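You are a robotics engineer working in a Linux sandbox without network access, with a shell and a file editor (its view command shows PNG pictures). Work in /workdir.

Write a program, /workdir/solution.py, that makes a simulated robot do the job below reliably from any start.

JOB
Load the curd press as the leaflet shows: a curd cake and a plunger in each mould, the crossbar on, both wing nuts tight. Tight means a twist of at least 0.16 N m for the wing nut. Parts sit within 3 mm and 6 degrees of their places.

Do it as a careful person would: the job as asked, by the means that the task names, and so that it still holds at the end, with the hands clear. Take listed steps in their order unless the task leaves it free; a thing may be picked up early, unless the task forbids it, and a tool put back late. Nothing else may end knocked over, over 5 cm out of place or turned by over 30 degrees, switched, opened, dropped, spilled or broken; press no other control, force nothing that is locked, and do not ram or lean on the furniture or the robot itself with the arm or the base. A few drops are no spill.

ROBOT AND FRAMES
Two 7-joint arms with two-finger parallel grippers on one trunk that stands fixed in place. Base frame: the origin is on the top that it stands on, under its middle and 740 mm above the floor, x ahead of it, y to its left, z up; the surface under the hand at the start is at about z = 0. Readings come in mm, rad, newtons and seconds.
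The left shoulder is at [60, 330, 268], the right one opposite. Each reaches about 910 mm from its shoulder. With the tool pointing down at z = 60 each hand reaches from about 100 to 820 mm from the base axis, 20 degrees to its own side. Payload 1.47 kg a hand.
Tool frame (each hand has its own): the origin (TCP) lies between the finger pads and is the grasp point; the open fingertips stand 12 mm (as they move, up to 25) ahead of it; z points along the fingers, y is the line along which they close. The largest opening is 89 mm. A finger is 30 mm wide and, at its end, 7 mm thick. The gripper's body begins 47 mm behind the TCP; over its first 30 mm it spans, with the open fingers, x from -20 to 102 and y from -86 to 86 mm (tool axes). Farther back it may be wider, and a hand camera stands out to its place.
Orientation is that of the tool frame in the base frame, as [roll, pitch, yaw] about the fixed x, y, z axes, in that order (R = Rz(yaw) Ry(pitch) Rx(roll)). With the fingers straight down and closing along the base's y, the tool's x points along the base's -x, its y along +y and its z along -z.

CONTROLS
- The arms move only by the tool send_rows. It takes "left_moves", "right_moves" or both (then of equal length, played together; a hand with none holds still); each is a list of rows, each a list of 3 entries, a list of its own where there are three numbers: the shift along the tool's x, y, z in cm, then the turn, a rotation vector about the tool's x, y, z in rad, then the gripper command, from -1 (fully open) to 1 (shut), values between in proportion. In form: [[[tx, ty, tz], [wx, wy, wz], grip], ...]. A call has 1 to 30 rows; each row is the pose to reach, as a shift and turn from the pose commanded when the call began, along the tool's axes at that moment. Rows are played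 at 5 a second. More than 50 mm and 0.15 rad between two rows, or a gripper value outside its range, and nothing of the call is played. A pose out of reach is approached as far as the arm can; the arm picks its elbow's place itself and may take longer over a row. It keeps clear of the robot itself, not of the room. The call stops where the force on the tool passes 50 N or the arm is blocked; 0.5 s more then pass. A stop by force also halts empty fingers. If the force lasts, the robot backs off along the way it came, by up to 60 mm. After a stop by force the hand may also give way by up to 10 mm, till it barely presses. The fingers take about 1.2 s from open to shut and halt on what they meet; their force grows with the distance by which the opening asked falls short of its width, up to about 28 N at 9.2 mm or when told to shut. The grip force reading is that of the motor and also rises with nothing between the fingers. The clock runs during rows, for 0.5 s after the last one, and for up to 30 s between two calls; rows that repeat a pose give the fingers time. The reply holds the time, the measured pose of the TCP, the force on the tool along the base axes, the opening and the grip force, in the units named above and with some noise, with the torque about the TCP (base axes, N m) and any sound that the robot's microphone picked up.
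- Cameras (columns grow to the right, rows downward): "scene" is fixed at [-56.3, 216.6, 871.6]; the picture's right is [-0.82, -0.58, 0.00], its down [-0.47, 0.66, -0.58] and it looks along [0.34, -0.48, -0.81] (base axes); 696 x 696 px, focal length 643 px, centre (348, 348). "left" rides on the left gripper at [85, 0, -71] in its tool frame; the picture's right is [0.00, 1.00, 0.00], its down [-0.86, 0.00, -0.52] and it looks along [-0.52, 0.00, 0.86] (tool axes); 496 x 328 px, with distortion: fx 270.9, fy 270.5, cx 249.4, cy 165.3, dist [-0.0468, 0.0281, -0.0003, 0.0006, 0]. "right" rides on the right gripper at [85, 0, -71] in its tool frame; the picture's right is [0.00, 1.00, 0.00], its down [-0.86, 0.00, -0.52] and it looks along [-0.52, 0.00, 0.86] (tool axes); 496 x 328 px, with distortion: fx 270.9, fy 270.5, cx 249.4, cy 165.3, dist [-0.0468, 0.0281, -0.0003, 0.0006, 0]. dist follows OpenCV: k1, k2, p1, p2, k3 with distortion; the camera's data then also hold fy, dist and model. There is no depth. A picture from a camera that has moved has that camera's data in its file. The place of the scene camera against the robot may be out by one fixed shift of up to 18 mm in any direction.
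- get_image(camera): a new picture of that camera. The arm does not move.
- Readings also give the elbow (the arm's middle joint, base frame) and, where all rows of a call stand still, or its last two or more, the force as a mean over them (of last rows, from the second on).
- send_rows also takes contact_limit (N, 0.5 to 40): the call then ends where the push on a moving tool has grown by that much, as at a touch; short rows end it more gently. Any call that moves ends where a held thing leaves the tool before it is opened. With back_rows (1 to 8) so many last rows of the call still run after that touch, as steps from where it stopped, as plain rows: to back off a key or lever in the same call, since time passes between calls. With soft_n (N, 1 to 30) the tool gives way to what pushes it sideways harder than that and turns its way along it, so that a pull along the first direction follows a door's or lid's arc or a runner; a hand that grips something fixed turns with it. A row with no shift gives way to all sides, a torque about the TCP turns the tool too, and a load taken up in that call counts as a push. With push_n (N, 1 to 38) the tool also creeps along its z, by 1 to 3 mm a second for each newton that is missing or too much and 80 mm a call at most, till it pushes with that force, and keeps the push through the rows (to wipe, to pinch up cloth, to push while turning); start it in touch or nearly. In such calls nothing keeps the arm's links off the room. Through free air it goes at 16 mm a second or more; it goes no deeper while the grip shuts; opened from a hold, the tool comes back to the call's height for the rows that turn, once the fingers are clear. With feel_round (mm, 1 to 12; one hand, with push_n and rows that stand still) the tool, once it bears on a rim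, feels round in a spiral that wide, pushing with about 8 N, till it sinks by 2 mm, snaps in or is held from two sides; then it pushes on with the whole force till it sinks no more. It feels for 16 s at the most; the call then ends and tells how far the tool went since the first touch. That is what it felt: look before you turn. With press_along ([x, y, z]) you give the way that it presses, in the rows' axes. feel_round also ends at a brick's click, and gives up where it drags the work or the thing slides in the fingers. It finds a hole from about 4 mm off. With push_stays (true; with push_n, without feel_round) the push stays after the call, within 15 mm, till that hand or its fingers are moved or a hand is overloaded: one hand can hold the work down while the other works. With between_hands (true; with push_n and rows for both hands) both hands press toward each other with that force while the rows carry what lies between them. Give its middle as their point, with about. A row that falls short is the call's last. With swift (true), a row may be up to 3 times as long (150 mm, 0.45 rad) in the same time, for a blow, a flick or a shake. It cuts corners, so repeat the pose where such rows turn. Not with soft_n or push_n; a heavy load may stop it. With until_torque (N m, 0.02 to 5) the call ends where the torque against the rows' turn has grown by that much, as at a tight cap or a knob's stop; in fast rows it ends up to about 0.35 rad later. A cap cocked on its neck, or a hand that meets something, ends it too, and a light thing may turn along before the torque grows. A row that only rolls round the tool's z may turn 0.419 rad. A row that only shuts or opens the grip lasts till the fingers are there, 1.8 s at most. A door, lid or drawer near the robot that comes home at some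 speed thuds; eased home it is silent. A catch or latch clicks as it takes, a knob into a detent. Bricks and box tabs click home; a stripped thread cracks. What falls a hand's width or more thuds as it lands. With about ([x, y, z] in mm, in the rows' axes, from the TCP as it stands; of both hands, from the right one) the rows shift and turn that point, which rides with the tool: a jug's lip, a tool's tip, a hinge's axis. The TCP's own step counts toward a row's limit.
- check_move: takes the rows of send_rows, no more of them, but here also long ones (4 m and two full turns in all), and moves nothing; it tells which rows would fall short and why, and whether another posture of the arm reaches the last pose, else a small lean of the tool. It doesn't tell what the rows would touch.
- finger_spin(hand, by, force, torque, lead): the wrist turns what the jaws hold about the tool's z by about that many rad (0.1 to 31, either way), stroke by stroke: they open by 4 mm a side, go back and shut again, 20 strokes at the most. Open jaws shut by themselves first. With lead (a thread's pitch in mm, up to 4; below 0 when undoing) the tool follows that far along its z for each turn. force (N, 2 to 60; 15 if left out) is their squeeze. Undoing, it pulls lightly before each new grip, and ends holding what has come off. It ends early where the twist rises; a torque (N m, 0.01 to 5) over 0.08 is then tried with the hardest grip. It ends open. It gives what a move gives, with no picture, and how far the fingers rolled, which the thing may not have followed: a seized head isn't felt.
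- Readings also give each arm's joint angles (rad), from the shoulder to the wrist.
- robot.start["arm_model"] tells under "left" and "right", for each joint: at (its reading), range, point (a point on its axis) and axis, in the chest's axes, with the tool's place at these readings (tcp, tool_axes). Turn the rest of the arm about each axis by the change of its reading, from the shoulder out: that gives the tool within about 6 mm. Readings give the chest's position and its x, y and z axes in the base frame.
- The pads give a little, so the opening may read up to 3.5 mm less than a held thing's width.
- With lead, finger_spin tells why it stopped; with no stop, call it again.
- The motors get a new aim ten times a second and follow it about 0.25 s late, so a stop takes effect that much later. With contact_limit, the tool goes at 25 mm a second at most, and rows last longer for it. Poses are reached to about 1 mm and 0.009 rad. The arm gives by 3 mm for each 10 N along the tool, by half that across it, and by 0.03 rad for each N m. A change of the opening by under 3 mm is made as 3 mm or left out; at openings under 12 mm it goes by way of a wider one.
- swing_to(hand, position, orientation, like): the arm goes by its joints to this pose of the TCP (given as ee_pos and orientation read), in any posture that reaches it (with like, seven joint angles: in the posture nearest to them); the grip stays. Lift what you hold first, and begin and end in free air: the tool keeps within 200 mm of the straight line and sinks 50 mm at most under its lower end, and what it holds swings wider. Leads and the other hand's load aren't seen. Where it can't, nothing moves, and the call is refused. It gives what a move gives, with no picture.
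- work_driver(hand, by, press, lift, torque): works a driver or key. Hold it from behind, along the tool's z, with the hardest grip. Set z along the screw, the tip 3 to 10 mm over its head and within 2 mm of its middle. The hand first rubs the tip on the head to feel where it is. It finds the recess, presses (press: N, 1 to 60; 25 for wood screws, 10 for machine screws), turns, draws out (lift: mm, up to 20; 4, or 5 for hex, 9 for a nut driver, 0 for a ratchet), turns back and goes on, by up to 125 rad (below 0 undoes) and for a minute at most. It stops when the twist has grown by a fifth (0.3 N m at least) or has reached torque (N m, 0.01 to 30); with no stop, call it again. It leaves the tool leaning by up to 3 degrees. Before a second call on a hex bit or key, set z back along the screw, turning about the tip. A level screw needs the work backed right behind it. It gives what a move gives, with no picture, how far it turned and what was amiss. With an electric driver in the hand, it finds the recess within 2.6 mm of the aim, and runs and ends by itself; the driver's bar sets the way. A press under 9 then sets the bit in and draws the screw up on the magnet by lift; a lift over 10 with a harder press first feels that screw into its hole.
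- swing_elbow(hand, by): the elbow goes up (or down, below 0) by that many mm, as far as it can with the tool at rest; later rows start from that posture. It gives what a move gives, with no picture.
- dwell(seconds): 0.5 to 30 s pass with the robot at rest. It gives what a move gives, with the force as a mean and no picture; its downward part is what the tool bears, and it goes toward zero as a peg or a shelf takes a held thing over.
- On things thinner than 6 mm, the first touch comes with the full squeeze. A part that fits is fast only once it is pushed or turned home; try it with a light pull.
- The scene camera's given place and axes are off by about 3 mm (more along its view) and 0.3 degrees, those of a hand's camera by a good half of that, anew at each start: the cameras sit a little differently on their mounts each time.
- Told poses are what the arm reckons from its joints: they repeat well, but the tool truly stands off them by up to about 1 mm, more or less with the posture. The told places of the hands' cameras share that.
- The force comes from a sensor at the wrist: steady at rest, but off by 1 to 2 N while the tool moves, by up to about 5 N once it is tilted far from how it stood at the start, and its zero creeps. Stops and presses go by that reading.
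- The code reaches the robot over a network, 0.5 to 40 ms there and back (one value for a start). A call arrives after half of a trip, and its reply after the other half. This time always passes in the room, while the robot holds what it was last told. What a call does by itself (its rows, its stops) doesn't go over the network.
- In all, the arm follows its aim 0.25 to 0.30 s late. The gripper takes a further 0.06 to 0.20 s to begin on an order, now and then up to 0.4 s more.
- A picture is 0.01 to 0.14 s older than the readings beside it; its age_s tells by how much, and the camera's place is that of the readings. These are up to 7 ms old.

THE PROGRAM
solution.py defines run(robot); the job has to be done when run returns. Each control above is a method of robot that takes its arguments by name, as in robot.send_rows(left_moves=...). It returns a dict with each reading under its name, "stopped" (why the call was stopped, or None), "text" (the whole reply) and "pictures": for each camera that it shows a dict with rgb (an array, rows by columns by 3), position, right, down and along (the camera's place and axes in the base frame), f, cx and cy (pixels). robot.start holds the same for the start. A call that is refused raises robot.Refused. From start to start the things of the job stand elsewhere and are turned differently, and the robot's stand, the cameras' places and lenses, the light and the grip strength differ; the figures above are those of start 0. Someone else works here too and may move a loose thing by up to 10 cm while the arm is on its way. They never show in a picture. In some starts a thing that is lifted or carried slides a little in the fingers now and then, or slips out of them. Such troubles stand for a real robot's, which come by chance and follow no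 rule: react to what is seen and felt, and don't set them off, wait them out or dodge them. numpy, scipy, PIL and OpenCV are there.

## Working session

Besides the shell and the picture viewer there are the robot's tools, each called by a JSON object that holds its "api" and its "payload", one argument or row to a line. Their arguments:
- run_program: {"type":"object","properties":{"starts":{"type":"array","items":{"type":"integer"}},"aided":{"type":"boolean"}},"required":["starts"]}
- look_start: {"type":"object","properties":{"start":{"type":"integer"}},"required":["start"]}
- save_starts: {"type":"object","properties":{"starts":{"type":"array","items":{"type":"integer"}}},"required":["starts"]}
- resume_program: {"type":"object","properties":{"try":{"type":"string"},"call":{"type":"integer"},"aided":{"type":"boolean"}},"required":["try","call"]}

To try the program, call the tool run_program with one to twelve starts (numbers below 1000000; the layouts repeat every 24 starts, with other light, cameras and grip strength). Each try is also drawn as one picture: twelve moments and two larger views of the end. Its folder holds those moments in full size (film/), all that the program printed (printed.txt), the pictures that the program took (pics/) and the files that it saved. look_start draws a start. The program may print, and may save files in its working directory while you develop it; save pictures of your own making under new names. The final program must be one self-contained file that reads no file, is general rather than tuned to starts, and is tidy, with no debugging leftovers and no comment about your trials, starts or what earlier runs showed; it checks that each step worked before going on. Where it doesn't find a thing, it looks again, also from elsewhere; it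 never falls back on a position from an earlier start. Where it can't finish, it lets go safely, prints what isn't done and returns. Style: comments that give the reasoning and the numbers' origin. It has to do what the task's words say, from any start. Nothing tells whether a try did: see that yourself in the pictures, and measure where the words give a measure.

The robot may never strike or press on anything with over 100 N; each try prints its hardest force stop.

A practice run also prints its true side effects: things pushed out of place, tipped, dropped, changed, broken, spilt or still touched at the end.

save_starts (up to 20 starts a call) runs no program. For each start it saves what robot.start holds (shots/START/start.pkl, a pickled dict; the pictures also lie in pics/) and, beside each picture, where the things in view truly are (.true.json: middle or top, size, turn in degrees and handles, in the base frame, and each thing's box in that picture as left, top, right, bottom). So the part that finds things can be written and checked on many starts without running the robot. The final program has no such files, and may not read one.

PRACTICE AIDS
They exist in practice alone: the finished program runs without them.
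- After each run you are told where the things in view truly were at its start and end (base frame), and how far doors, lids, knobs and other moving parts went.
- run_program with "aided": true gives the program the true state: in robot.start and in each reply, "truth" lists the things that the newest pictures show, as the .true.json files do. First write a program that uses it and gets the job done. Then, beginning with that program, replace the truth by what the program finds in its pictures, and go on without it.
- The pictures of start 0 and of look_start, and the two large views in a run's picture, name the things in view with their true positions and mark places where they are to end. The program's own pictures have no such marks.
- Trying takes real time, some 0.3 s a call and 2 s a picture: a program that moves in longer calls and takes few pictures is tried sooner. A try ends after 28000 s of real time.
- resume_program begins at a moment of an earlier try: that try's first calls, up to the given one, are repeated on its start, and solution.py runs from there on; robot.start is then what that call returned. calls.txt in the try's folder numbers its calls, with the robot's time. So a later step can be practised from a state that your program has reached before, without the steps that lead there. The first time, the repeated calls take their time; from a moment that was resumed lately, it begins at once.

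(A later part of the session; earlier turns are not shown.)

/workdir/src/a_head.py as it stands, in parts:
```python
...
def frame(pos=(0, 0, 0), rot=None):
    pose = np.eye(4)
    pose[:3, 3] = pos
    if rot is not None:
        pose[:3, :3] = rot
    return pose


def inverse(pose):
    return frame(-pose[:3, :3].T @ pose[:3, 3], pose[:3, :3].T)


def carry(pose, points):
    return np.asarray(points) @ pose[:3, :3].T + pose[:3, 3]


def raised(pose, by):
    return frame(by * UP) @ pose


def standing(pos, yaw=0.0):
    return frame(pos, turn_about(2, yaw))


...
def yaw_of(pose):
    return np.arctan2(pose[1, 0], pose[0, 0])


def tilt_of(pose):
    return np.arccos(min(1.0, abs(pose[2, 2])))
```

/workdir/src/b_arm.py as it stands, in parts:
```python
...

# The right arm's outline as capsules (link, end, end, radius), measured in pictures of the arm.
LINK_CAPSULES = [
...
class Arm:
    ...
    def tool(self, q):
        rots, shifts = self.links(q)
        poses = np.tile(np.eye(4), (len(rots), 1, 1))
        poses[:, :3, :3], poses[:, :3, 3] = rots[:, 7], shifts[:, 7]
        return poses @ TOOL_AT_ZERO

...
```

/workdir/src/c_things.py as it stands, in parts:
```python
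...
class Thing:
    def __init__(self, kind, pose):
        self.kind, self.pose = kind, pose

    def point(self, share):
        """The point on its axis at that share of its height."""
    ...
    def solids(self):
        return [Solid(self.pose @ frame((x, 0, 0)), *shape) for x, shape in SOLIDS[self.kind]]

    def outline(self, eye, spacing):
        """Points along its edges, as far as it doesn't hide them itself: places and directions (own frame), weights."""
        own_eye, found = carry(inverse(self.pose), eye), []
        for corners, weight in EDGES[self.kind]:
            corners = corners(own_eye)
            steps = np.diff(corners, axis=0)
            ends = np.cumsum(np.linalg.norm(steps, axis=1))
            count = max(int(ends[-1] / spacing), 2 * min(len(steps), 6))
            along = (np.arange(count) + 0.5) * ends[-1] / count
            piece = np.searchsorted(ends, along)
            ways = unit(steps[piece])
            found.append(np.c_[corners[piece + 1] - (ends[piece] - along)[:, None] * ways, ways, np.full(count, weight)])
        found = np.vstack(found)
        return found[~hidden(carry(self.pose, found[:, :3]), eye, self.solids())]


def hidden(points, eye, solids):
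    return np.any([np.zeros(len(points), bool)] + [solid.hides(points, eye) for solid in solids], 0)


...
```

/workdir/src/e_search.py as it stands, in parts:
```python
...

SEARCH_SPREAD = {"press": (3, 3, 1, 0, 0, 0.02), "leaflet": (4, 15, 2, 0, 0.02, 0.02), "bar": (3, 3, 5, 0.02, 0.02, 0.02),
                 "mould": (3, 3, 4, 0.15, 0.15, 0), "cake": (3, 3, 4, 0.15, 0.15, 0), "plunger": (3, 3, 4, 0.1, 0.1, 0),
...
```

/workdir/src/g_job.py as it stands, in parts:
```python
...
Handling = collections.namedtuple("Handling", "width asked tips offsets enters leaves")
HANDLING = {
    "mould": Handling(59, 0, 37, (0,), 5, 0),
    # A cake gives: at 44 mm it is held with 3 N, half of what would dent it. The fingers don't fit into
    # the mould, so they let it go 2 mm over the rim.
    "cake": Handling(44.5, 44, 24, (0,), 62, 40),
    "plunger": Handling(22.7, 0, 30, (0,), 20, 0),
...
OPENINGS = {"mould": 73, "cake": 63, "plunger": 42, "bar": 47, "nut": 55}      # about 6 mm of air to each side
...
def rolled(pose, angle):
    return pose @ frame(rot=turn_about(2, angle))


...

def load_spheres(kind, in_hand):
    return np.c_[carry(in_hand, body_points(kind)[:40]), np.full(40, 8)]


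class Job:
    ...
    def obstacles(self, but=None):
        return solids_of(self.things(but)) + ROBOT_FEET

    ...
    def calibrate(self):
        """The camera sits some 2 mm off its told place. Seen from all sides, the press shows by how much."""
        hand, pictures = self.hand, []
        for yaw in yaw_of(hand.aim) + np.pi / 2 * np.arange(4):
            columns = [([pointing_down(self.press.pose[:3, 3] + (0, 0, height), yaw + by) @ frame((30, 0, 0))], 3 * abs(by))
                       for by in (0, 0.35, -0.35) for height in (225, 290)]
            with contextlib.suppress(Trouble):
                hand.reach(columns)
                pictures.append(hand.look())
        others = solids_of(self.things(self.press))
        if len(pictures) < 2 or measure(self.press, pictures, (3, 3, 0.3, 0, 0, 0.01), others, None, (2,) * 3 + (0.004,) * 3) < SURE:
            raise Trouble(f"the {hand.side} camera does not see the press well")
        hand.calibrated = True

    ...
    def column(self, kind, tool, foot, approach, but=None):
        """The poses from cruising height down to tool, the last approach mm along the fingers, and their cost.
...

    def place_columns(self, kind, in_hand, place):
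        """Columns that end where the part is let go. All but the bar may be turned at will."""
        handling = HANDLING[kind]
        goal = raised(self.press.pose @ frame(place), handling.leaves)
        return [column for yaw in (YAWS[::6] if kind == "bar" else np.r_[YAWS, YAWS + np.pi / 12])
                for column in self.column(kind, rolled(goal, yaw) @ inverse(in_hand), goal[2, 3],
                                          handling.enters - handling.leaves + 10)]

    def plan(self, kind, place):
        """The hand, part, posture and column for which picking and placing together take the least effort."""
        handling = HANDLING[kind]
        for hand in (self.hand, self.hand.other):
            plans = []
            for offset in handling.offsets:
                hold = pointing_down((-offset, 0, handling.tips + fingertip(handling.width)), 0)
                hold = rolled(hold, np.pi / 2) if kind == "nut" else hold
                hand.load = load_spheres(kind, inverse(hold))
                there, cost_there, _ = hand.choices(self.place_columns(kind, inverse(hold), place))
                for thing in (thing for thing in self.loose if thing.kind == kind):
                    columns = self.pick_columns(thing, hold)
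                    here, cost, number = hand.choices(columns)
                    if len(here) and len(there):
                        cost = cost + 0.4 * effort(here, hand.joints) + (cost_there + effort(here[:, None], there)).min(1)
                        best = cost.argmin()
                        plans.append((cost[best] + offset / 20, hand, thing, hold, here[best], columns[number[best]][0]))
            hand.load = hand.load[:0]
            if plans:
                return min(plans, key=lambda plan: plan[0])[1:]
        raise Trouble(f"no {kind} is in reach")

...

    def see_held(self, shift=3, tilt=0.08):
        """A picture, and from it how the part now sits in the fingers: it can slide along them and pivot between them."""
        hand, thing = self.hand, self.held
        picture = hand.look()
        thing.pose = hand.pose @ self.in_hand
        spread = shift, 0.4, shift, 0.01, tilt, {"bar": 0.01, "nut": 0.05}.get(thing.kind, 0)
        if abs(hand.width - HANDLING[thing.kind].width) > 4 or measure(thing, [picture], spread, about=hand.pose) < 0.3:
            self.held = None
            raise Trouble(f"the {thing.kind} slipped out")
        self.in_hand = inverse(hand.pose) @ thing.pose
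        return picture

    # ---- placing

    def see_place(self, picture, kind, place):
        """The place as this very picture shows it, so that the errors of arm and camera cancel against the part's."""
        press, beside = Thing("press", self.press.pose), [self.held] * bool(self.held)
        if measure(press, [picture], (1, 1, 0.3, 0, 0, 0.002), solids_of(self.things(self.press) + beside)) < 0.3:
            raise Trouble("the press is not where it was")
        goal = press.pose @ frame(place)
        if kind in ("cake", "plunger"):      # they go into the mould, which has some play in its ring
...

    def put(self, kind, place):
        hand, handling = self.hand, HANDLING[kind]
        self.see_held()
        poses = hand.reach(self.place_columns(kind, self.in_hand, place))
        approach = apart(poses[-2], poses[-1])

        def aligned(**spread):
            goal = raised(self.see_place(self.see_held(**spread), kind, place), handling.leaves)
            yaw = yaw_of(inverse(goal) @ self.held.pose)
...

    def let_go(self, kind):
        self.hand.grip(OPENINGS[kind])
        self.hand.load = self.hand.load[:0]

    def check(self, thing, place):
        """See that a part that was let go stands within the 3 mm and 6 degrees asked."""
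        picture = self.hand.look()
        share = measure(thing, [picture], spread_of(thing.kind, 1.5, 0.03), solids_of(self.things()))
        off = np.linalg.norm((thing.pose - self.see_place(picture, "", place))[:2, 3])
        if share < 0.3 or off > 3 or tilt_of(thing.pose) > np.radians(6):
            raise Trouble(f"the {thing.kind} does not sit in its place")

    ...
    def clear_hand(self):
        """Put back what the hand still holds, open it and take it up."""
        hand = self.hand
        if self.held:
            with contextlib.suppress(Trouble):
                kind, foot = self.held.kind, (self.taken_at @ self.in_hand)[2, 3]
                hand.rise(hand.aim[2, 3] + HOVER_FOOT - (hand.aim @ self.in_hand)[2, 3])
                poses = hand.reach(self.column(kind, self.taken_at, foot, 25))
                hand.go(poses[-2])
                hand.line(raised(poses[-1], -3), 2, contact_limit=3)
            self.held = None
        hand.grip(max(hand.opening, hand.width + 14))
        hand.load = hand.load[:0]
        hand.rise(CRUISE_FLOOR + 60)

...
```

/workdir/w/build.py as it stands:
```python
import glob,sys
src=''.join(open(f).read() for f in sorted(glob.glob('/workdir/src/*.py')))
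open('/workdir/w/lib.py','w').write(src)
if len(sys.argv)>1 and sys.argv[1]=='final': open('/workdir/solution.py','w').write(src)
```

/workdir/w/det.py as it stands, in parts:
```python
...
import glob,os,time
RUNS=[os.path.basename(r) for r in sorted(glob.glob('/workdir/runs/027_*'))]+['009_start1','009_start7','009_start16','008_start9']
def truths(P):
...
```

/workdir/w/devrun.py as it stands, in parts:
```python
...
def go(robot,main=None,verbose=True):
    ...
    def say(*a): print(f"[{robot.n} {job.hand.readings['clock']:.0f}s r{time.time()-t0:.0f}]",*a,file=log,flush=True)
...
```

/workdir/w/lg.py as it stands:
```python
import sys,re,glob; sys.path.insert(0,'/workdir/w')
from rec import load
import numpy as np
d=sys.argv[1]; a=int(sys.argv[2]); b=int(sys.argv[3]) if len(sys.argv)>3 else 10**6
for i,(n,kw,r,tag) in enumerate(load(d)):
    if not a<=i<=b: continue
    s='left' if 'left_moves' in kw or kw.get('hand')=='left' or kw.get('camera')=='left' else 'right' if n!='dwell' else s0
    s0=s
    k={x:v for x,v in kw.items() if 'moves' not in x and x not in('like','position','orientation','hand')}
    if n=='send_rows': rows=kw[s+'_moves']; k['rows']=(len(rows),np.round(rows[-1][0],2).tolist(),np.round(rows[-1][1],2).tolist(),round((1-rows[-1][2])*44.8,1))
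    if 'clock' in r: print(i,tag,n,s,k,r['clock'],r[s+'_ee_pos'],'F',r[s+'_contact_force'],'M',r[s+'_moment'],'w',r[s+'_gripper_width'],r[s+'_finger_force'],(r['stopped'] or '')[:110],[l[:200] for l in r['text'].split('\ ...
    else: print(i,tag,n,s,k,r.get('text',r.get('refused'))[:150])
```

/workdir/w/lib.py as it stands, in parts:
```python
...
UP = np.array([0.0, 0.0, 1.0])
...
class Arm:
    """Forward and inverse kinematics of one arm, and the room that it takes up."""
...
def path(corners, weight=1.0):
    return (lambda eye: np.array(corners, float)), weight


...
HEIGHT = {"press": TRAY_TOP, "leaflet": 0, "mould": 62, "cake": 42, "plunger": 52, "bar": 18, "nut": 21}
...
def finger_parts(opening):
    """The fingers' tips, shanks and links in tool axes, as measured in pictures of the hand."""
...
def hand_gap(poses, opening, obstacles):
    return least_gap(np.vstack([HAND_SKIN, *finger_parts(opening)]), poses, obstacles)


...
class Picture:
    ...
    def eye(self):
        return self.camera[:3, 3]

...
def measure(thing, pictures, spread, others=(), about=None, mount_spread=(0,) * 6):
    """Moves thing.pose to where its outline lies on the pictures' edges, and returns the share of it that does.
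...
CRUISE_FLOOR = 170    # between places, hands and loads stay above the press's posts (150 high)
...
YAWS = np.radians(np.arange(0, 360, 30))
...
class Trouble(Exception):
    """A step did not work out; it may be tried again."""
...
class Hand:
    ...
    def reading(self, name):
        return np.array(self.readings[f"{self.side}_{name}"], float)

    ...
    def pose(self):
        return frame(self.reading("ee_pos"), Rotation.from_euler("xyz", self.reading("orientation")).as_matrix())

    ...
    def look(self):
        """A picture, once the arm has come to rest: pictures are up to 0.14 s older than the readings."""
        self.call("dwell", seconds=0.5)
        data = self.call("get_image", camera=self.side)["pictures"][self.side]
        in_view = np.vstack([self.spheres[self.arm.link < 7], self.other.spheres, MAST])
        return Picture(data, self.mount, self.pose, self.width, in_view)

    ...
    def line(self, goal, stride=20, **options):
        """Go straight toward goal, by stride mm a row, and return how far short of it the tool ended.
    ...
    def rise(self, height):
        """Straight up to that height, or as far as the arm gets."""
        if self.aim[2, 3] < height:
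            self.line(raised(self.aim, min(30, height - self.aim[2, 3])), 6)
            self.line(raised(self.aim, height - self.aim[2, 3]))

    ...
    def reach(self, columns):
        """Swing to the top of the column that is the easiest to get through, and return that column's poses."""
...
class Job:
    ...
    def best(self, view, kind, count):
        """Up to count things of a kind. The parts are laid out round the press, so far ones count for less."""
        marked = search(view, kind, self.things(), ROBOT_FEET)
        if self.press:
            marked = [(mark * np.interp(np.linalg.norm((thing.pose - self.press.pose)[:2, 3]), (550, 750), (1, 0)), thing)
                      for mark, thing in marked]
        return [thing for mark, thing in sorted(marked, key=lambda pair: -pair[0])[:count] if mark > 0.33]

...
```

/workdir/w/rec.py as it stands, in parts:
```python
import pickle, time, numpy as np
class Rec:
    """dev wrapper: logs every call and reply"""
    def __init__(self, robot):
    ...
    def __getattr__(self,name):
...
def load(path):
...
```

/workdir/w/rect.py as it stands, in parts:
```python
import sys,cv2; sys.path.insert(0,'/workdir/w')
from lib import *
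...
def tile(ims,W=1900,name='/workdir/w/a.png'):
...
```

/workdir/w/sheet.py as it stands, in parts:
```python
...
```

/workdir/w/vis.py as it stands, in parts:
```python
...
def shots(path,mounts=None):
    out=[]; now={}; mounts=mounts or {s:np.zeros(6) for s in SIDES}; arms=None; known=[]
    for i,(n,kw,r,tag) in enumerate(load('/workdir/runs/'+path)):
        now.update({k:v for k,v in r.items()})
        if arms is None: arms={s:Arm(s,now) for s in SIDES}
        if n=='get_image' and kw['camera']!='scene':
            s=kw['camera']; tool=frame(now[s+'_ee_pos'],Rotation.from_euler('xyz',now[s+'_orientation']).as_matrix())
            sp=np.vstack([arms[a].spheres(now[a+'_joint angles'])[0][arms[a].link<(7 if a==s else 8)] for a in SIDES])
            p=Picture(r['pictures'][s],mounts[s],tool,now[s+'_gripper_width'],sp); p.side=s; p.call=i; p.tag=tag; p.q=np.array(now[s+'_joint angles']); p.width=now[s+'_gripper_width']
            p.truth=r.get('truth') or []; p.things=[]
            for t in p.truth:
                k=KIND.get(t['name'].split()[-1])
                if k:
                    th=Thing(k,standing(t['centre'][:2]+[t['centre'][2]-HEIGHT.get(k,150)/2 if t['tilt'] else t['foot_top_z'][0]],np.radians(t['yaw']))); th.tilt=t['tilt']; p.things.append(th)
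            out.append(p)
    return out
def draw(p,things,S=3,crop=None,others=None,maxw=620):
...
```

```bash
cd /workdir; cut -c1-250 runs/028_start1/dev.txt | head -70
```

```text
[5 6s r4] clear_hand ok
[27 31s r36] survey [('press', [225.0, -254.0, 3.0], 0), ('leaflet', [498.0, -252.0, 140.0], 60), ('bar', [155.0, 18.0, 21.0], 7), ('mould', [219.0, -449.0, 13.0], 0), ('mould', [321.0, -428.0, 13.0], 0), ('plunger', [313.0, -547.0, 12.0], 1), ('plun
[27 31s r41] plan ('mould', (43, 0, 26)) right [ 218.6 -449.2   13.3] yaw -150 [ 0.7 -0.8 -0.8  2.5  2.6 -1.4 -0.3]
[44 70s r68] calibrate press n4 sh0.81 [ 225.2 -253.7    3. ] d[ 0.1  0.1 -0. ] t0.0 y-89.8 | err[0.2 1.3 3. ] t0 y-90.0 mount [ 0.1  0.8  0.3 -0.5  0.   0.4]
[44 70s r68] calibrate ok
[50 78s r74] fetch mould n1 sh0.96 [ 217.5 -449.    13.8] d[-1.1  0.2  0.5] t0.1 y-90.0 | err[-0.5  1.   3.8] t0 y0.0
[50 78s r74] fetch mould n1 sh0.96 [ 217.5 -449.    13.8] d[-0.  0.  0.] t0.1 y-90.0 | err[-0.5  1.   3.8] t0 y0.0
[53 81s r76] fetch mould n1 sh0.96 [ 217.8 -449.3   14. ] d[ 0.3 -0.3  0.2] t0.0 y-150.0 | err[-0.2  0.7  4. ] t0 y0.0
[53 81s r76] fetch mould n2 sh0.94 [ 217.7 -449.3   14.1] d[-0.1  0.   0.1] t0.0 y-150.0 | err[-0.3  0.7  4.1] t0 y0.0
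[55 86s r79] line {'contact_limit': 5} short 0.0 [ 217.5 -449.4   72.6] goal [ 217.7 -449.3   72.5] F [-0.1 -0.4  0. ] 
[58 91s r86] fetch ok
[60 92s r88] see_held mould n1 sh0.82 [ 217.2 -448.6  185.2] d[-0.6  0.2 -0. ] t0.2 y-150.0 | err[0.2 0.5 4.2] t0 y0.0 w58.9 inhand[-0.1  0.5 58.6]
[63 96s r93] see_held mould n1 sh0.74 [ 226.2 -296.1  184.7] d[ 0.6  0.7 -0.4] t0.1 y-119.8 | err[0.1 0.9 3.7] t0 y30.0 w58.9 inhand[-1.   0.3 59. ]
[63 96s r93] see_place press n1 sh0.84 [ 225.  -254.2    3.1] d[-0.2 -0.6  0.1] t0.0 y-89.8 | err[0.  0.8 3.1] t0 y-90.0
[66 99s r97] see_held mould n1 sh0.80 [ 225.4 -297.3   44.2] d[-0.2 -0.1  0. ] t0.1 y-119.8 | err[0.4 0.7 3.2] t0 y30.0 w58.9 inhand[-0.8  0.4 59. ]
[66 99s r97] see_place press n1 sh0.82 [ 224.9 -254.5    3.5] d[-0.3 -0.8  0.5] t0.0 y-89.8 | err[-0.1  0.5  3.5] t0 y-90.0
[69 103s r102] line {'contact_limit': 3} short 2.8 [ 225.3 -298.1   88.3] goal [ 225.2 -298.2   85.5] F [ 0.3 -0.6  0.6] stopped in row 6 (right hand): the force on the tool changed by as muc
[74 108s r105] check mould n1 sh0.82 [ 225.7 -296.9   29.2] d[ 0.7  0.6 -0.3] t0.2 y-119.8 | err[0.7 1.  3.2] t0 y30.0
[74 108s r105] see_place press n1 sh0.73 [ 225.1 -254.3    3.6] d[-0.2 -0.6  0.6] t0.0 y-89.8 | err[0.1 0.7 3.6] t0 y-90.0
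[76 111s r107] put ok
[76 111s r110] plan ('mould', (-43, 0, 26)) right [ 321.5 -427.5   12.7] yaw -120 [ 1.3 -0.7 -1.1  2.2  2.5 -1.3 -0.6]
[80 117s r115] fetch mould n1 sh0.97 [ 320.9 -428.3   13.9] d[-0.6 -0.7  1.2] t0.1 y-90.0 | err[-0.1  0.7  3.9] t0 y-97.0
[80 117s r115] fetch mould n1 sh0.97 [ 320.9 -428.3   13.9] d[ 0. -0.  0.] t0.0 y-90.0 | err[-0.1  0.7  3.9] t0 y-97.0
[83 120s r117] fetch mould n1 sh0.90 [ 320.8 -428.1   14.1] d[-0.1  0.1  0.1] t0.1 y-120.0 | err[-0.2  0.9  4.1] t0 y-97.0
[83 120s r117] fetch mould n2 sh0.92 [ 320.8 -428.2   14.1] d[-0.  -0.1  0.1] t0.1 y-120.0 | err[-0.2  0.8  4.1] t0 y-97.0
[85 124s r120] line {'contact_limit': 5} short 0.0 [ 321.1 -428.3   72.9] goal [ 320.8 -428.2   72.6] F [ 0.1 -0.5  0. ] 
[88 129s r126] fetch ok
[90 130s r127] see_held mould n1 sh0.74 [ 320.1 -427.8  184.8] d[ 0.3 -0.  -0.2] t0.1 y-120.0 | err[0.2 1.2 3.8] t0 y-94.0 w59.5 inhand[ 0.1  0.2 59. ]
[93 134s r134] see_held mould n1 sh0.79 [ 225.7 -210.9  185.2] d[0.5 0.2 0.4] t0.1 y-74.6 | err[-0.3  1.1  4.2] t0 y-49.0 w59.5 inhand[ 0.  -0.4 58.6]
[93 134s r134] see_place press n1 sh0.87 [ 225.3 -254.1    3.4] d[ 0.1 -0.4  0.4] t0.0 y-89.8 | err[0.3 0.9 3.4] t0 y-90.0
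[96 138s r138] see_held mould n1 sh0.83 [ 225.7 -211.3   44.8] d[ 0.2  0.4 -0. ] t0.1 y-74.6 | err[0.6 0.7 3.8] t0 y-49.0 w59.5 inhand[-0.3 -0.7 58.6]
[96 138s r138] see_place press n1 sh0.87 [ 225.5 -254.7    3.8] d[ 0.2 -1.   0.7] t0.0 y-89.7 | err[0.5 0.3 3.8] t0 y-90.0
[99 142s r142] line {'contact_limit': 3} short 2.6 [ 224.9 -211.9   88. ] goal [ 224.9 -212.3   85.4] F [ 0.2 -0.6  0.6] stopped in row 7 (right hand): the force on the tool changed by as muc
[104 146s r146] check mould n1 sh0.79 [ 225.2 -211.8   29.3] d[-0.1 -0.1 -0.5] t0.1 y-74.6 | err[0.2 0.3 3.3] t0 y-49.0
[104 146s r146] see_place press n1 sh0.69 [ 225.4 -254.2    3.5] d[ 0.1 -0.6  0.5] t0.0 y-89.7 | err[0.4 0.8 3.5] t0 y-90.0
[106 149s r148] put ok
[106 149s r152] plan ('cake', (43, 0, 26)) right [332.7 -81.5  11.9] yaw -180 [ 1.8  0.7 -1.6  1.9 -2.4 -1.3  0. ]
[114 164s r162] fetch cake n1 sh0.90 [332.8 -82.5  10.5] d[ 0.1 -1.  -1.5] t1.4 y-90.0 | err[0.3 1.4 0.5] t0 y167.0
[114 164s r162] fetch cake n1 sh0.90 [332.9 -82.4  10.4] d[ 0.   0.  -0.1] t1.4 y-90.0 | err[0.4 1.4 0.4] t0 y167.0
[117 167s r164] fetch cake n1 sh0.86 [331.6 -82.9  12.8] d[-1.2 -0.4  2.4] t0.7 y-180.0 | err[-0.6  1.2  2.8] t0 y167.0
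[117 167s r164] fetch cake n2 sh0.86 [331.7 -82.9  12.8] d[ 0.  0. -0.] t0.8 y-180.0 | err[-0.6  1.2  2.8] t0 y167.0
[119 171s r167] line {'contact_limit': 5} short 0.0 [332.1 -82.9  60.5] goal [331.7 -82.9  60.6] F [-0.2 -0.7  0. ] 
[122 176s r173] fetch ok
[124 177s r174] see_held cake n1 sh0.44 [330.4 -84.7 186.3] d[-0.7 -2.1  1.5] t2.4 y-180.0 | err[-1.3 -1.2  4.3] t0 y168.0 w42.4 inhand[ 1.1 -2.  46.7]
[127 181s r180] see_held cake n1 sh0.45 [ 226.6 -298.8  177.4] d[ 1.1 -0.7 -7.5] t4.3 y135.3 | err[ 0.7 -1.9  1.4] t3 y124.0 w42.4 inhand[-0.5 -1.9 54.1]
[127 181s r180] see_place press n1 sh0.87 [ 224.3 -253.8    3.1] d[-0.9 -0.1  0.1] t0.0 y-89.8 | err[-0.7  1.2  3.1] t0 y-90.0
[127 181s r180] see_place mould n1 sh0.91 [ 225.1 -296.6   29.1] d[-0.7  0.3 -0.1] t0.2 y-119.8 | err[-0.   1.3  3.1] t0 y30.0
[130 184s r184] see_held cake n1 sh0.31 [ 223.6 -294.   102.4] d[-1.5  2.1  1.3] t2.2 y135.4 | err[-1.  -0.7  2.4] t2 y124.0 w42.4 inhand[ 2.  -1.4 52.7]
[130 184s r184] see_place press n1 sh0.87 [ 224.1 -253.6    3.4] d[-1.1  0.   0.4] t0.0 y-89.9 | err[-0.9  1.4  3.4] t0 y-90.0
[130 184s r184] see_place mould n1 sh0.70 [ 224.8 -296.5   29.1] d[-0.9  0.4 -0. ] t0.2 y-119.8 | err[-0.2  1.4  3.1] t0 y30.0
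[133 189s r189] line {'contact_limit': 3} short 0.0 [ 224.3 -295.   121.8] goal [ 223.9 -294.7  122.1] F [-0.1 -0.6 -0.7] 
[138 193s r194] check cake n1 sh0.71 [ 226.1 -296.9   29.5] d[ 1.3 -0.4  0.1] t0.4 y135.4 | err[-1.   3.2  3.5] t0 y124.0
[138 193s r194] see_place press n1 sh0.82 [ 224.1 -253.4    3.5] d[-1.1  0.2  0.5] t0.0 y-89.8 | err[-0.9  1.6  3.5] t0 y-90.0
[140 196s r196] put ok
[140 196s r199] plan ('cake', (-43, 0, 26)) right [295.4  69.9  12.1] yaw -180 [ 1.6  0.6 -0.9  1.4 -2.6 -1.4  0.7]
[145 204s r205] fetch cake n1 sh0.82 [297.1  69.2   8.6] d[ 1.7 -0.7 -3.4] t2.5 y-90.0 | err[ 1.3  0.8 -1.4] t0 y48.0
[145 204s r205] fetch cake n1 sh0.83 [297.2  69.3   8.5] d[ 0.1  0.  -0.2] t2.6 y-90.0 | err[ 1.4  0.9 -1.6] t0 y48.0
[148 207s r208] fetch cake n1 sh0.61 [298.1  68.2  10.9] d[ 0.9 -1.1  2.5] t3.4 y-180.0 | err[1.9 0.2 0.9] t0 y48.0
[148 207s r208] fetch cake n2 sh0.67 [296.3  68.3  12.1] d[-1.9  0.1  1.1] t1.9 y180.0 | err[0.5 0.3 2. ] t0 y48.0
[150 211s r211] line {'contact_limit': 5} short 0.0 [296.6  67.9  59.5] goal [296.3  68.3  59.8] F [-0.1 -0.5  0.3] 
[153 216s r217] fetch ok
[155 217s r219] see_held cake n1 sh0.46 [302.8  69.4 177.6] d[ 6.6  1.  -6.9] t5.1 y-179.9 | err[ 6.   1.2 -2.5] t0 y53.0 w44.5 inhand[-6.2  1.4 55.1]
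[159 223s r227] see_held cake n1 sh0.38 [ 225.3 -209.3  186.9] d[-1.4 -0.8  1.8] t7.5 y-134.9 | err[ 3.4  5.5 -2.3] t5 y98.0 w44.5 inhand[-4.5  1.8 53.4]
[159 223s r227] see_place press n1 sh0.86 [ 225.2 -253.3    2.8] d[-0.1  0.4 -0.2] t0.0 y-89.8 | err[0.2 1.7 2.8] t0 y-90.0
[159 223s r227] see_place mould n1 sh0.83 [ 225.1 -211.1   29.2] d[-0.1  0.6 -0.1] t0.1 y-74.6 | err[0.1 0.9 3.2] t0 y-49.0
[162 225s r230] see_held cake n1 sh0.40 [ 225.7 -211.1  100.6] d[ 0.7 -0.4 -0. ] t0.6 y-135.0 | err[ 4.5  6.  -1.4] t2 y98.0 w44.5 inhand[-4.7  1.  53.5]
[162 225s r230] see_place press n1 sh0.90 [ 225.2 -253.9    3. ] d[-0.1 -0.2  0. ] t0.0 y-89.8 | err[0.2 1.1 3. ] t0 y-90.0
[162 225s r231] see_place mould n1 sh0.76 [ 225.  -211.7   29.2] d[-0.2  0.1 -0.1] t0.1 y-74.6 | err[-0.   0.4  3.2] t0 y-49.0
[165 230s r237] line {'contact_limit': 3} short 6.2 [ 221.6 -216.5  128.6] goal [ 221.1 -216.9  122.3] F [-0.3 -0.2 -0.2] stopped in row 12 (right hand): the force on the tool changed by as mu
[168 233s r242] see_held cake n1 sh0.33 [ 220.2 -216.8   99.8] d[-4.6 -5.3 -2. ] t5.8 y-135.1 | err[ 3.6  4.7 -4.3] t19 y103.0 w44.5 inhand[ 2.4  0.6 55.2]
```

```bash
cd /workdir; cat > w/pic.py <<'E'
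import sys; sys.path.insert(0,'/workdir/w')
from rec import load
from rect import tile
import cv2,numpy as np
# pic.py run calls [scale] [x0,x1,y0,y1]
L=load('/workdir/runs/'+sys.argv[1]); S=float(sys.argv[3]) if len(sys.argv)>3 else 1
c=[int(v) for v in sys.argv[4].split(',')] if len(sys.argv)>4 else (0,496,0,328); ims=[]
for i in map(int,sys.argv[2].split(',')):
    while L[i][0]!='get_image': i-=1
    im=cv2.resize(list(L[i][2]['pictures'].values())[0]['rgb'][c[2]:c[3],c[0]:c[1],::-1].copy(),None,fx=S,fy=S,interpolation=cv2.INTER_CUBIC)
    cv2.putText(im,f'{i} {L[i][3]}',(3,14),0,.5,(0,255,255),1); ims.append(im)
tile(ims,W=1600)
E
python3 w/pic.py 028_start1 117,124,127,130,138,148,155,159,162,168 1.6 150,350,110,328; sed -n 71,80p runs/028_start1/dev.txt | cut -c1-250
```

```text
[168 233s r242] see_place press n1 sh0.89 [ 225.1 -253.8    3. ] d[-0.1 -0.2  0. ] t0.0 y-89.8 | err[0.1 1.2 3. ] t0 y-90.0
[168 233s r242] see_place mould n1 sh0.61 [ 224.2 -212.1   29.2] d[-1.  -0.3 -0.1] t0.1 y-74.6 | err[0.2 1.  3.2] t0 y-47.0
[171 239s r250] line {'contact_limit': 3} short 2.6 [ 221.6 -215.3  126.7] goal [ 221.2 -216.2  124.1] F [-0.4 -0.5 -0.2] stopped in row 14 (right hand): the force on the tool changed by as mu
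[174 242s r254] see_held cake n1 sh0.28 [ 222.2 -213.2  100.4] d[-1.8 -0.9 -1. ] t1.9 y-134.9 | err[ 3.8  5.2 -6.7] t24 y104.0 w44.5 inhand[ 4.4  1.3 56. ]
[174 242s r254] put TROUBLE the cake slipped out
[177 246s r258] clear_hand ok
[230 326s r341] survey [('press', [225.0, -254.0, 3.0], 0), ('leaflet', [498.0, -252.0, 140.0], 60), ('bar', [156.0, 17.0, 20.0], 1), ('plunger', [218.0, -545.0, 15.0], 1), ('plunger', [312.0, -545.0, 15.0], 1), ('nut', [220.0, 74.0, 13.0], 0), ('nut
[230 326s r343] plan TROUBLE no cake is in reach
[230 326s r343] fetch TROUBLE no cake is in reach
[231 340s r351] clear_hand ok
```

View /workdir/w/a.png

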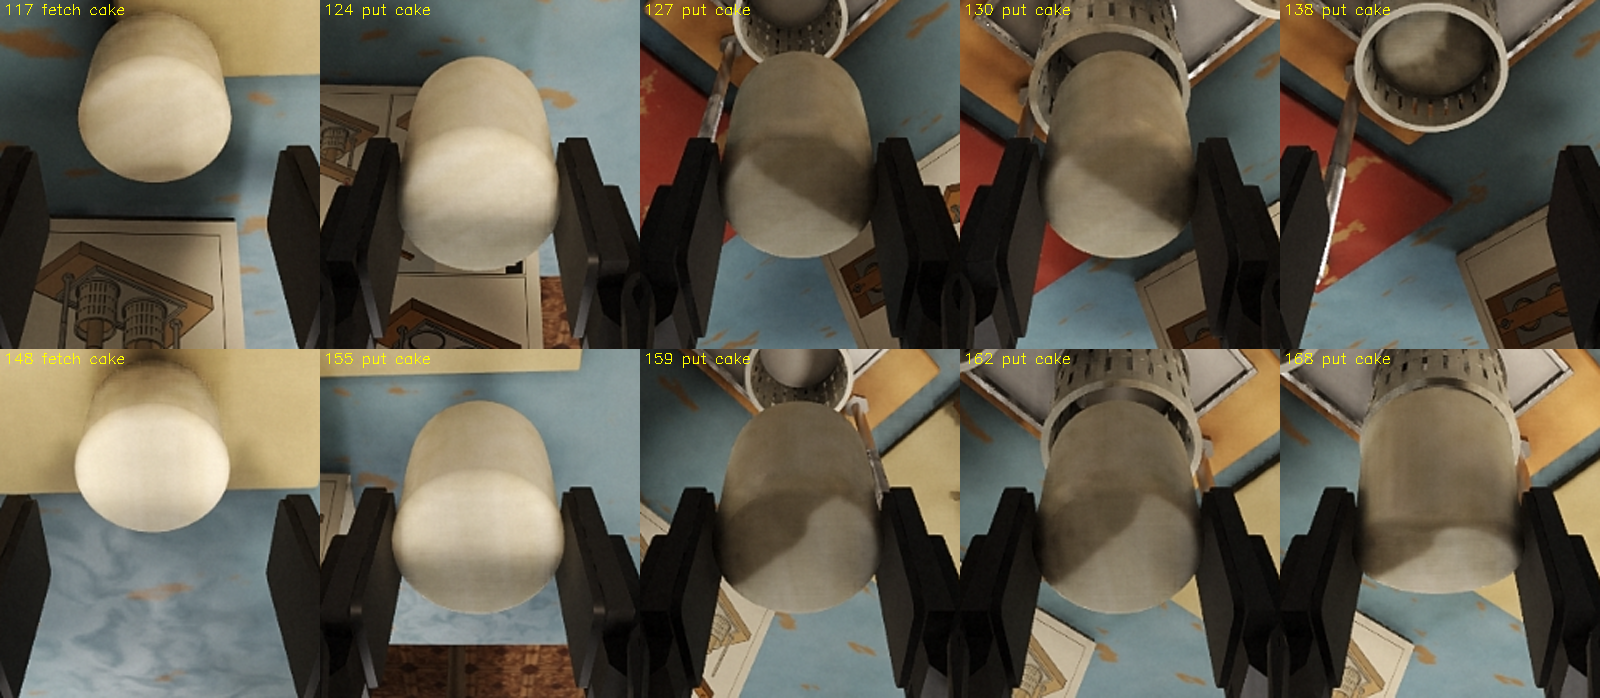

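```bash
cd /workdir; python3 - <<'E'
p='src/c_things.py'; s=open(p).read()
s=s.replace('''        self.kind, self.pose = kind, pose
''','''        self.kind, self.pose = kind, pose
        self.squash = np.ones(3)      # a soft thing's size along its axes, as shares of its size at rest
''')
s=s.replace("own_eye, found = carry(inverse(self.pose), eye), []","own_eye, found = carry(inverse(self.pose), eye) / self.squash, []")
s=s.replace('''        return found[~hidden(carry(self.pose, found[:, :3]), eye, self.solids())]''','''        found = found[~hidden(found[:, :3], own_eye, Thing(self.kind, np.eye(4)).solids())]
        return found * np.r_[self.squash, self.squash, 1]''')
open(p,'w').write(s)
E
python3 w/build.py; sed -i "s/for s in SIDES/for s in ('left','right')/g; s/for a in SIDES/for a in ('left','right')/g" w/vis.py
python3 w/lg.py runs/028_start1 118 123 | cut -c1-280; python3 w/lg.py runs/028_start1 149 154 | cut -c1-280
cd w; cat > sq.py <<'E'
from vis import *
M={'left':np.zeros(6),'right':np.array([0.76,-0.93,2.97,-1.25e-3,-2.78e-3,3.55e-3])}
P=[p for r in ('028_start1','015_start1','012_start1') for p in shots(r,M) if 40<p.width<48]
out=[]
for p in P:
    T=[t for t in p.truth if 'cake' in t['name'] and np.linalg.norm(p.tool[:3,3]-t['centre'])<45 and t['tilt']<6]
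    if not T: continue
    t=T[0]; best=[]
    for sx in (1,1.03,1.06):
      for sy in (0.86,0.89,0.92,0.95):
        for sz in (1,1.03,1.06):
            th=Thing('cake',standing(np.array(t['centre'])-[0,0,21*sz],yaw_of(p.tool))); th.squash=np.array([sx,sy,sz])
            sh=measure(th,[p],(1,1,1,.01,.05,0),about=p.tool); best.append((sh,sx,sy,sz,th))
    best.sort(key=lambda b:-b[0]); th=best[0][4]
    print(p.call,p.width,t['tilt'],[(round(b[0],2),*b[1:4]) for b in best[:3]],(carry(th.pose,(0,0,21*th.squash[2]))-t['centre'])@p.tool[:3,:3],np.degrees(tilt_of(th.pose)).round(1))
    out.append(draw(p,[th],2,10))
tile(out,W=1600)
E
python3 sq.py | sed 's/np.float64//g'
```

```text
118 fetch cake send_rows right {'rows': (1, [0.12, -0.04, -0.24], [0.0, 0.0, -0.0], 63.0)} 167.9 [331.7, -82.8, 98.4] F [-0.3, -0.7, 0.2] M [0.1, -0.05, 0.01] w 62.4 0.1  
119 fetch cake send_rows right {'contact_limit': 5, 'rows': (13, [-0.0, 0.0, 3.8], [0.0, 0.0, 0.0], 63.0)} 171.0 [332.1, -82.9, 60.5] F [-0.2, -0.7, 0.0] M [0.1, -0.04, 0.01] w 62.4 0.0  
120 fetch cake send_rows right {'rows': (1, [0.0, 0.0, 0.0], [0.0, 0.0, 0.0], 44.0)} 172.4 [332.2, -83.0, 61.0] F [0.3, -0.6, 1.1] M [0.06, -0.01, 0.01] w 42.4 5.2  
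121 fetch cake send_rows right {'rows': (5, [0.0, 0.0, -3.0], [0.0, 0.0, 0.0], 44.0)} 173.9 [331.9, -82.6, 90.3] F [-0.2, -0.6, -1.0] M [0.09, -0.03, 0.01] w 42.4 4.6  
122 fetch cake send_rows right {'rows': (8, [0.0, 0.0, -14.22], [0.0, 0.0, 0.0], 44.0)} 176.0 [331.8, -82.3, 233.4] F [-0.2, -0.7, -0.8] M [0.11, -0.04, -0.01] w 42.4 4.8  
123 put cake dwell right {'seconds': 0.5} 177.1 [331.6, -82.7, 233.0] F [-0.3, -0.6, -0.9] M [0.08, -0.06, 0.0] w 42.4 5.1  
149 fetch cake send_rows right {'rows': (1, [0.1, -0.09, -0.36], [0.0, 0.0, 0.0], 63.0)} 207.7 [296.1, 68.7, 97.9] F [-0.2, -0.3, 0.1] M [0.05, -0.04, 0.01] w 62.1 0.1  
150 fetch cake send_rows right {'contact_limit': 5, 'rows': (13, [-0.0, 0.0, 3.8], [0.0, 0.0, 0.0], 63.0)} 210.8 [296.6, 67.9, 59.5] F [-0.1, -0.5, 0.3] M [0.08, -0.02, 0.0] w 62.1 0.0  
151 fetch cake send_rows right {'rows': (1, [0.0, 0.0, 0.0], [0.0, 0.0, 0.0], 44.0)} 212.1 [296.7, 68.0, 60.2] F [0.0, -0.6, 1.9] M [0.04, -0.03, 0.01] w 44.8 3.5  
152 fetch cake send_rows right {'rows': (5, [0.0, 0.0, -3.0], [0.0, 0.0, 0.0], 44.0)} 213.7 [296.3, 68.8, 90.3] F [-0.3, -0.4, -0.8] M [0.05, -0.05, 0.01] w 44.5 3.1  
153 fetch cake send_rows right {'rows': (8, [0.0, 0.0, -14.29], [0.0, 0.0, 0.0], 44.0)} 215.8 [296.3, 68.2, 232.7] F [-0.2, -0.5, -0.8] M [0.08, -0.03, 0.01] w 44.5 3.3  
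154 put cake dwell right {'seconds': 0.5} 216.8 [296.7, 68.0, 232.7] F [-0.1, -0.4, -0.8] M [0.06, -0.02, 0.01] w 44.5 2.8  
124 42.4 0 [((0.71), 1.03, 0.89, 1.03), ((0.7), 1, 0.86, 1), ((0.7), 1, 0.89, 1.06)] [-1.65  1.69  2.58] 1.8
127 42.4 3 [((0.64), 1.03, 0.89, 1), ((0.64), 1, 0.89, 1.06), ((0.63), 1, 0.86, 1)] [-0.14  1.48  1.55] 0.5
130 42.4 2 [((0.66), 1, 0.86, 1), ((0.63), 1, 0.86, 1.03), ((0.63), 1.03, 0.86, 1)] [ 0.88  0.87 -0.28] 2.8
155 44.5 0 [((0.75), 1.03, 0.92, 1), ((0.74), 1.06, 0.95, 1.03), ((0.73), 1.03, 0.92, 1.03)] [-1.05  1.54  1.38] 1.3
159 44.5 5 [((0.49), 1, 0.89, 1), ((0.49), 1.03, 0.92, 1), ((0.48), 1, 0.92, 1.06)] [0.63 1.06 0.03] 1.0
162 44.5 2 [((0.62), 1, 0.89, 1), ((0.6), 1.03, 0.89, 1), ((0.6), 1, 0.89, 1.03)] [-0.73  0.61 -0.64] 1.9
12 43.5 0 [((0.72), 1, 0.92, 1.06), ((0.71), 1.03, 0.92, 1), ((0.7), 1.03, 0.92, 1.03)] [-1.47 -1.05  2.72] 2.4
15 43.5 0 [((0.64), 1, 0.89, 1.03), ((0.61), 1, 0.92, 1.06), ((0.61), 1, 0.89, 1)] [-0.85 -0.88  0.75] 4.2
39 43.2 0 [((0.71), 1, 0.89, 1.03), ((0.71), 1, 0.89, 1), ((0.7), 1.03, 0.89, 1.06)] [-1.31  0.14  1.  ] 2.9
42 43.2 0 [((0.69), 1.06, 0.92, 1), ((0.69), 1, 0.89, 1), ((0.69), 1, 0.89, 1.03)] [-3.39  0.98  2.52] 1.1
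46 43.2 0 [((0.6), 1, 0.89, 1), ((0.6), 1.03, 0.92, 1.03), ((0.59), 1.06, 0.92, 1)] [-0.84  1.42 -0.54] 0.9
48 43.2 0 [((0.36), 1.03, 0.86, 1.06), ((0.35), 1, 0.86, 1.06), ((0.34), 1, 0.86, 1.03)] [ 1.51  0.85 -0.48] 4.4
78 47.2 0 [((0.75), 1, 0.95, 1), ((0.74), 1.03, 0.95, 1), ((0.73), 1, 0.95, 1.03)] [-0.93  1.19  0.42] 1.9
```

View /workdir/w/a.png

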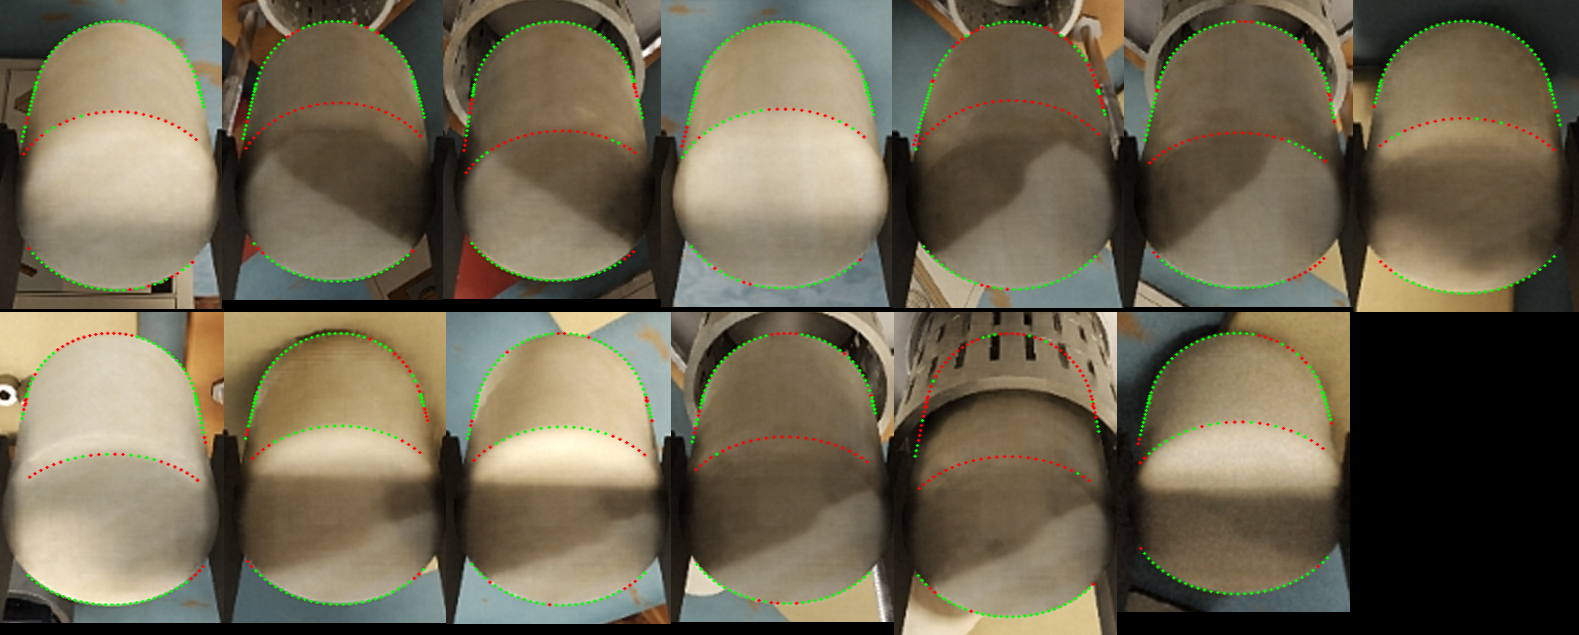

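```bash
cd /workdir/w; cat > swl.py <<'E'
from vis import *
for r in sys.argv[1:]:
    L=load('/workdir/runs/'+r); now={}
    for i,(n,kw,rep,tag) in enumerate(L):
        if i==0: arms={s:Arm(s,rep) for s in ('left','right')}
        if n=='swing_to' and 'clock' in rep and tag.startswith(('put','cake')):
            s=kw['hand']; q0=np.array(now[s+'_joint angles']); q1=np.array(rep[s+'_joint angles']); T=arms[s].tool(np.linspace(q0,q1,20))
            print(r,i,tag,'dt',round(rep['clock']-now['clock'],1),'dq',(q1-q0).round(1),'dist',np.linalg.norm(T[0,:3,3]-T[-1,:3,3]).round(),'maxtilt',np.degrees(np.arccos(-T[:,2,2].max())).round(),'w',rep[s+'_gripper_width'])
        now.update(rep)
E
python3 swl.py 028_start1 015_start1
```

```text
028_start1 61 put mould dt 2.8 dq [0.6 0.1 0.2 0.1 0.1 0.1 0.2] dist 152.0 maxtilt 0.0 w 58.9
028_start1 91 put mould dt 3.1 dq [0.4 0.1 0.4 0.2 0.2 0.1 0. ] dist 237.0 maxtilt 1.0 w 59.5
028_start1 125 put cake dt 3.1 dq [ 0.1  0.2 -0.9  0.7 -0.1 -0.  -0.1] dist 240.0 maxtilt 4.0 w 42.4
028_start1 156 put cake dt 3.2 dq [ 0.4  0.  -0.7  0.5 -0.   0.  -0.8] dist 162.0 maxtilt 12.0 w 44.5
028_start1 157 put cake dt 1.7 dq [ 0.4  0.1 -0.7  0.5  0.  -0.  -0.9] dist 138.0 maxtilt 12.0 w 44.5
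015_start1 2 cake dt 1.7 dq [-0.4 -0.5 -0.5 -0.  -0.   0.5  0.1] dist 456.0 maxtilt 4.0 w 65.9
015_start1 4 cake dt 2.0 dq [ 0.7  0.4  0.5  0.4  0.5 -0.3 -0.2] dist 457.0 maxtilt 1.0 w 65.9
015_start1 6 cake dt 2.4 dq [ 0.1 -0.1 -0.  -0.  -0.1 -0.  -0.5] dist 15.0 maxtilt 0.0 w 65.9
015_start1 16 cake dt 2.0 dq [-0.2 -0.3  0.2  0.   0.3 -0.7  0.1] dist 162.0 maxtilt 28.0 w 43.5
015_start1 17 cake dt 2.2 dq [-0.2 -0.4  0.2  0.1  0.3 -0.8  0. ] dist 143.0 maxtilt 48.0 w 41.6
015_start1 18 cake dt 1.6 dq [ 0.2 -0.4  0.8  0.  -0.5 -0.3  0.2] dist 482.0 maxtilt 62.0 w 42.9
015_start1 19 cake dt 1.8 dq [-0.5 -0.3  0.2  0.1  0.9 -0.4 -0.2] dist 337.0 maxtilt 62.0 w 42.9
015_start1 20 cake dt 1.7 dq [-0.4 -0.3  0.1  0.1  0.9 -0.5 -0.2] dist 272.0 maxtilt 47.0 w 42.9
015_start1 30 cake dt 2.6 dq [-0.4  0.7  0.7 -0.6  0.   0.   0.2] dist 199.0 maxtilt 23.0 w 65.9
015_start1 31 cake dt 1.5 dq [-0.4  0.7  0.7 -0.6  0.   0.   0.2] dist 220.0 maxtilt 24.0 w 65.9
015_start1 33 cake dt 2.4 dq [ 0. -0.  0. -0.  0. -0. -0.] dist 15.0 maxtilt 0.0 w 65.9
015_start1 43 cake dt 2.3 dq [ 0.4 -0.6 -0.6  0.5  0.   0.1 -0.1] dist 155.0 maxtilt 23.0 w 43.2
015_start1 44 cake dt 1.8 dq [ 0.7 -0.6 -0.9  0.5  0.   0.1 -0.1] dist 165.0 maxtilt 23.0 w 43.2
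```

```bash
cd /workdir; python3 - <<'E'
p='src/e_search.py'; s=open(p).read()
s=s.replace('"press": (3, 3, 1, 0, 0, 0.02)','"press": (3, 3, 0, 0, 0, 0.02)'); open(p,'w').write(s)
p='src/g_job.py'; s=open(p).read()
s=s.replace("(3, 3, 0.3, 0, 0, 0.01), others","(3, 3, 0, 0, 0, 0.01), others")
s=s.replace('''    # A cake gives: at 44 mm it is held with 3 N, half of what would dent it. The fingers don't fit into
    # the mould, so they let it go 2 mm over the rim.
    "cake": Handling(44.5, 44, 24, (0,), 62, 40),''','''    # A cake gives: at 44 mm it is held with 3 N, half of what would dent it.
    "cake": Handling(44.5, 44, 24, (0,), 62, 0),''')
s=s.replace('''def load_spheres(''','''def release_pose(kind, goal, in_hand):
    """The tool's pose for letting go of a part over goal, and from how far above it the last, slow way begins."""
    handling = HANDLING[kind]
    tool = goal @ inverse(in_hand)
    lift = handling.leaves
    if kind == "cake":      # the fingers don't fit into the mould: they stop 2 mm over its rim, and the cake drops
        lift = goal[2, 3] + HEIGHT["mould"] + 2 - carry(tool, np.vstack(finger_parts(handling.width)))[:, 2].min()
    return raised(tool, lift), handling.enters + 10 - lift


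def load_spheres(''')
a=s.index('    def place_columns('); b=s.index('    def plan(')
s=s[:a]+'''    def place_columns(self, kind, in_hand, place):
        """Columns that end where the part is let go. All but the bar may be turned at will."""
        columns = []
        for yaw in YAWS[::6] if kind == "bar" else np.r_[YAWS, YAWS + np.pi / 12]:
            tool, approach = release_pose(kind, rolled(self.press.pose @ frame(place), yaw), in_hand)
            columns += self.column(kind, tool, (tool @ in_hand)[2, 3], approach)
        return columns

'''+s[b:]
a=s.index('    def see_held('); b=s.index('    # ---- placing')
s=s[:a]+'''    def holds(self):
        hand = self.hand
        return abs(hand.width - HANDLING[self.held.kind].width) < 5 and hand.reading("finger_force") > 1.2

    def see_held(self):
        """A picture, and from it how the part now sits in the fingers: it can slide along them and pivot between them."""
        hand, thing = self.hand, self.held
        picture = hand.look()
        if not self.holds():
            raise Trouble(f"the {thing.kind} slipped out")
        if thing.kind == "cake":
            thing.squash = np.array([1, (hand.width + 1) / 50, 1])
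        fits = []
        for wide in (1, 3):
            thing.pose = hand.pose @ self.in_hand
            spread = 1.2 * wide, 0.4, 2.5 * wide, 0.01, 0.06 * wide, {"bar": 0.01, "nut": 0.05}.get(thing.kind, 0)
            fits.append((measure(thing, [picture], spread, about=hand.pose) - 0.03 * wide, thing.pose))
        share, thing.pose = max(fits, key=lambda fit: fit[0])
        if share < 0.3:
            raise Trouble(f"the {thing.kind} sits askew in the fingers")
        self.in_hand = inverse(hand.pose) @ thing.pose
        return picture

'''+s[b:]
a=s.index('    def put('); b=s.index('    def let_go(')
s=s[:a]+'''    def align(self, kind, place):
        goal = self.see_place(self.see_held(), kind, place)
        yaw = yaw_of(inverse(goal) @ self.held.pose)
        tool, approach = release_pose(kind, rolled(goal, np.pi * round(yaw / np.pi) if kind == "bar" else yaw), self.in_hand)
        if hand_gap([tool], OPENINGS[kind], self.obstacles()) < 1:
            raise Trouble(f"the {kind} has slid so far that the fingers would be in the way")
        return tool, approach

    def put(self, kind, place):
        hand = self.hand
        self.see_held()
        hand.reach(self.place_columns(kind, self.in_hand, place))
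        hand.go(raised(*self.align(kind, place)))
        # Where it catches on a rim or a post, it is lifted, aligned anew and tried a little to one side.
        for aside in ((0, 0), (0, 0), (0.7, 0), (-0.7, 0), (0, 0.7), (0, -0.7)):
            tool, approach = self.align(kind, place)
            tool = frame((*aside, 0)) @ tool
            hand.go(raised(tool, approach - 5), 3)
            hand.line(raised(tool, 0 if kind == "cake" else -3), 1.2 if kind == "nut" else 2, contact_limit=3)
            if hand.aim[2, 3] - tool[2, 3] < 2.5:
                break
            hand.go(raised(tool, approach), 4)
        else:
            raise Trouble(f"the {kind} will not go on")
        thing, self.held = Thing(kind, self.press.pose @ frame(place)), None
        thing.pose = standing(thing.pose[:3, 3] + HANDLING[kind].leaves * UP, yaw_of(tool @ self.in_hand))
        self.let_go(kind)
        hand.rise(tool[2, 3] + 45)
        self.check(thing, place)
        self.placed.append(thing)
        hand.rise(CRUISE_FLOOR + 45)

'''+s[b:]
s=s.replace('''        if self.held:
            with contextlib''','''        if self.held and self.holds():
            with contextlib''').replace('''                hand.line(raised(poses[-1], -3), 2, contact_limit=3)
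            self.held = None
''','''                hand.line(raised(poses[-1], -3), 2, contact_limit=3)
        self.held = None
''')
open(p,'w').write(s)
s=open('w/devrun.py').read()
s=s.replace('''            say(s)
''','''            if who!='fetch' or len(pictures)==2 or sh<.6: say(s.replace('see_','').replace('[ ','[').replace('  ',' '))
''')
open('w/devrun.py','w').write(s)
E
python3 w/build.py
```

```text
(no output)
```

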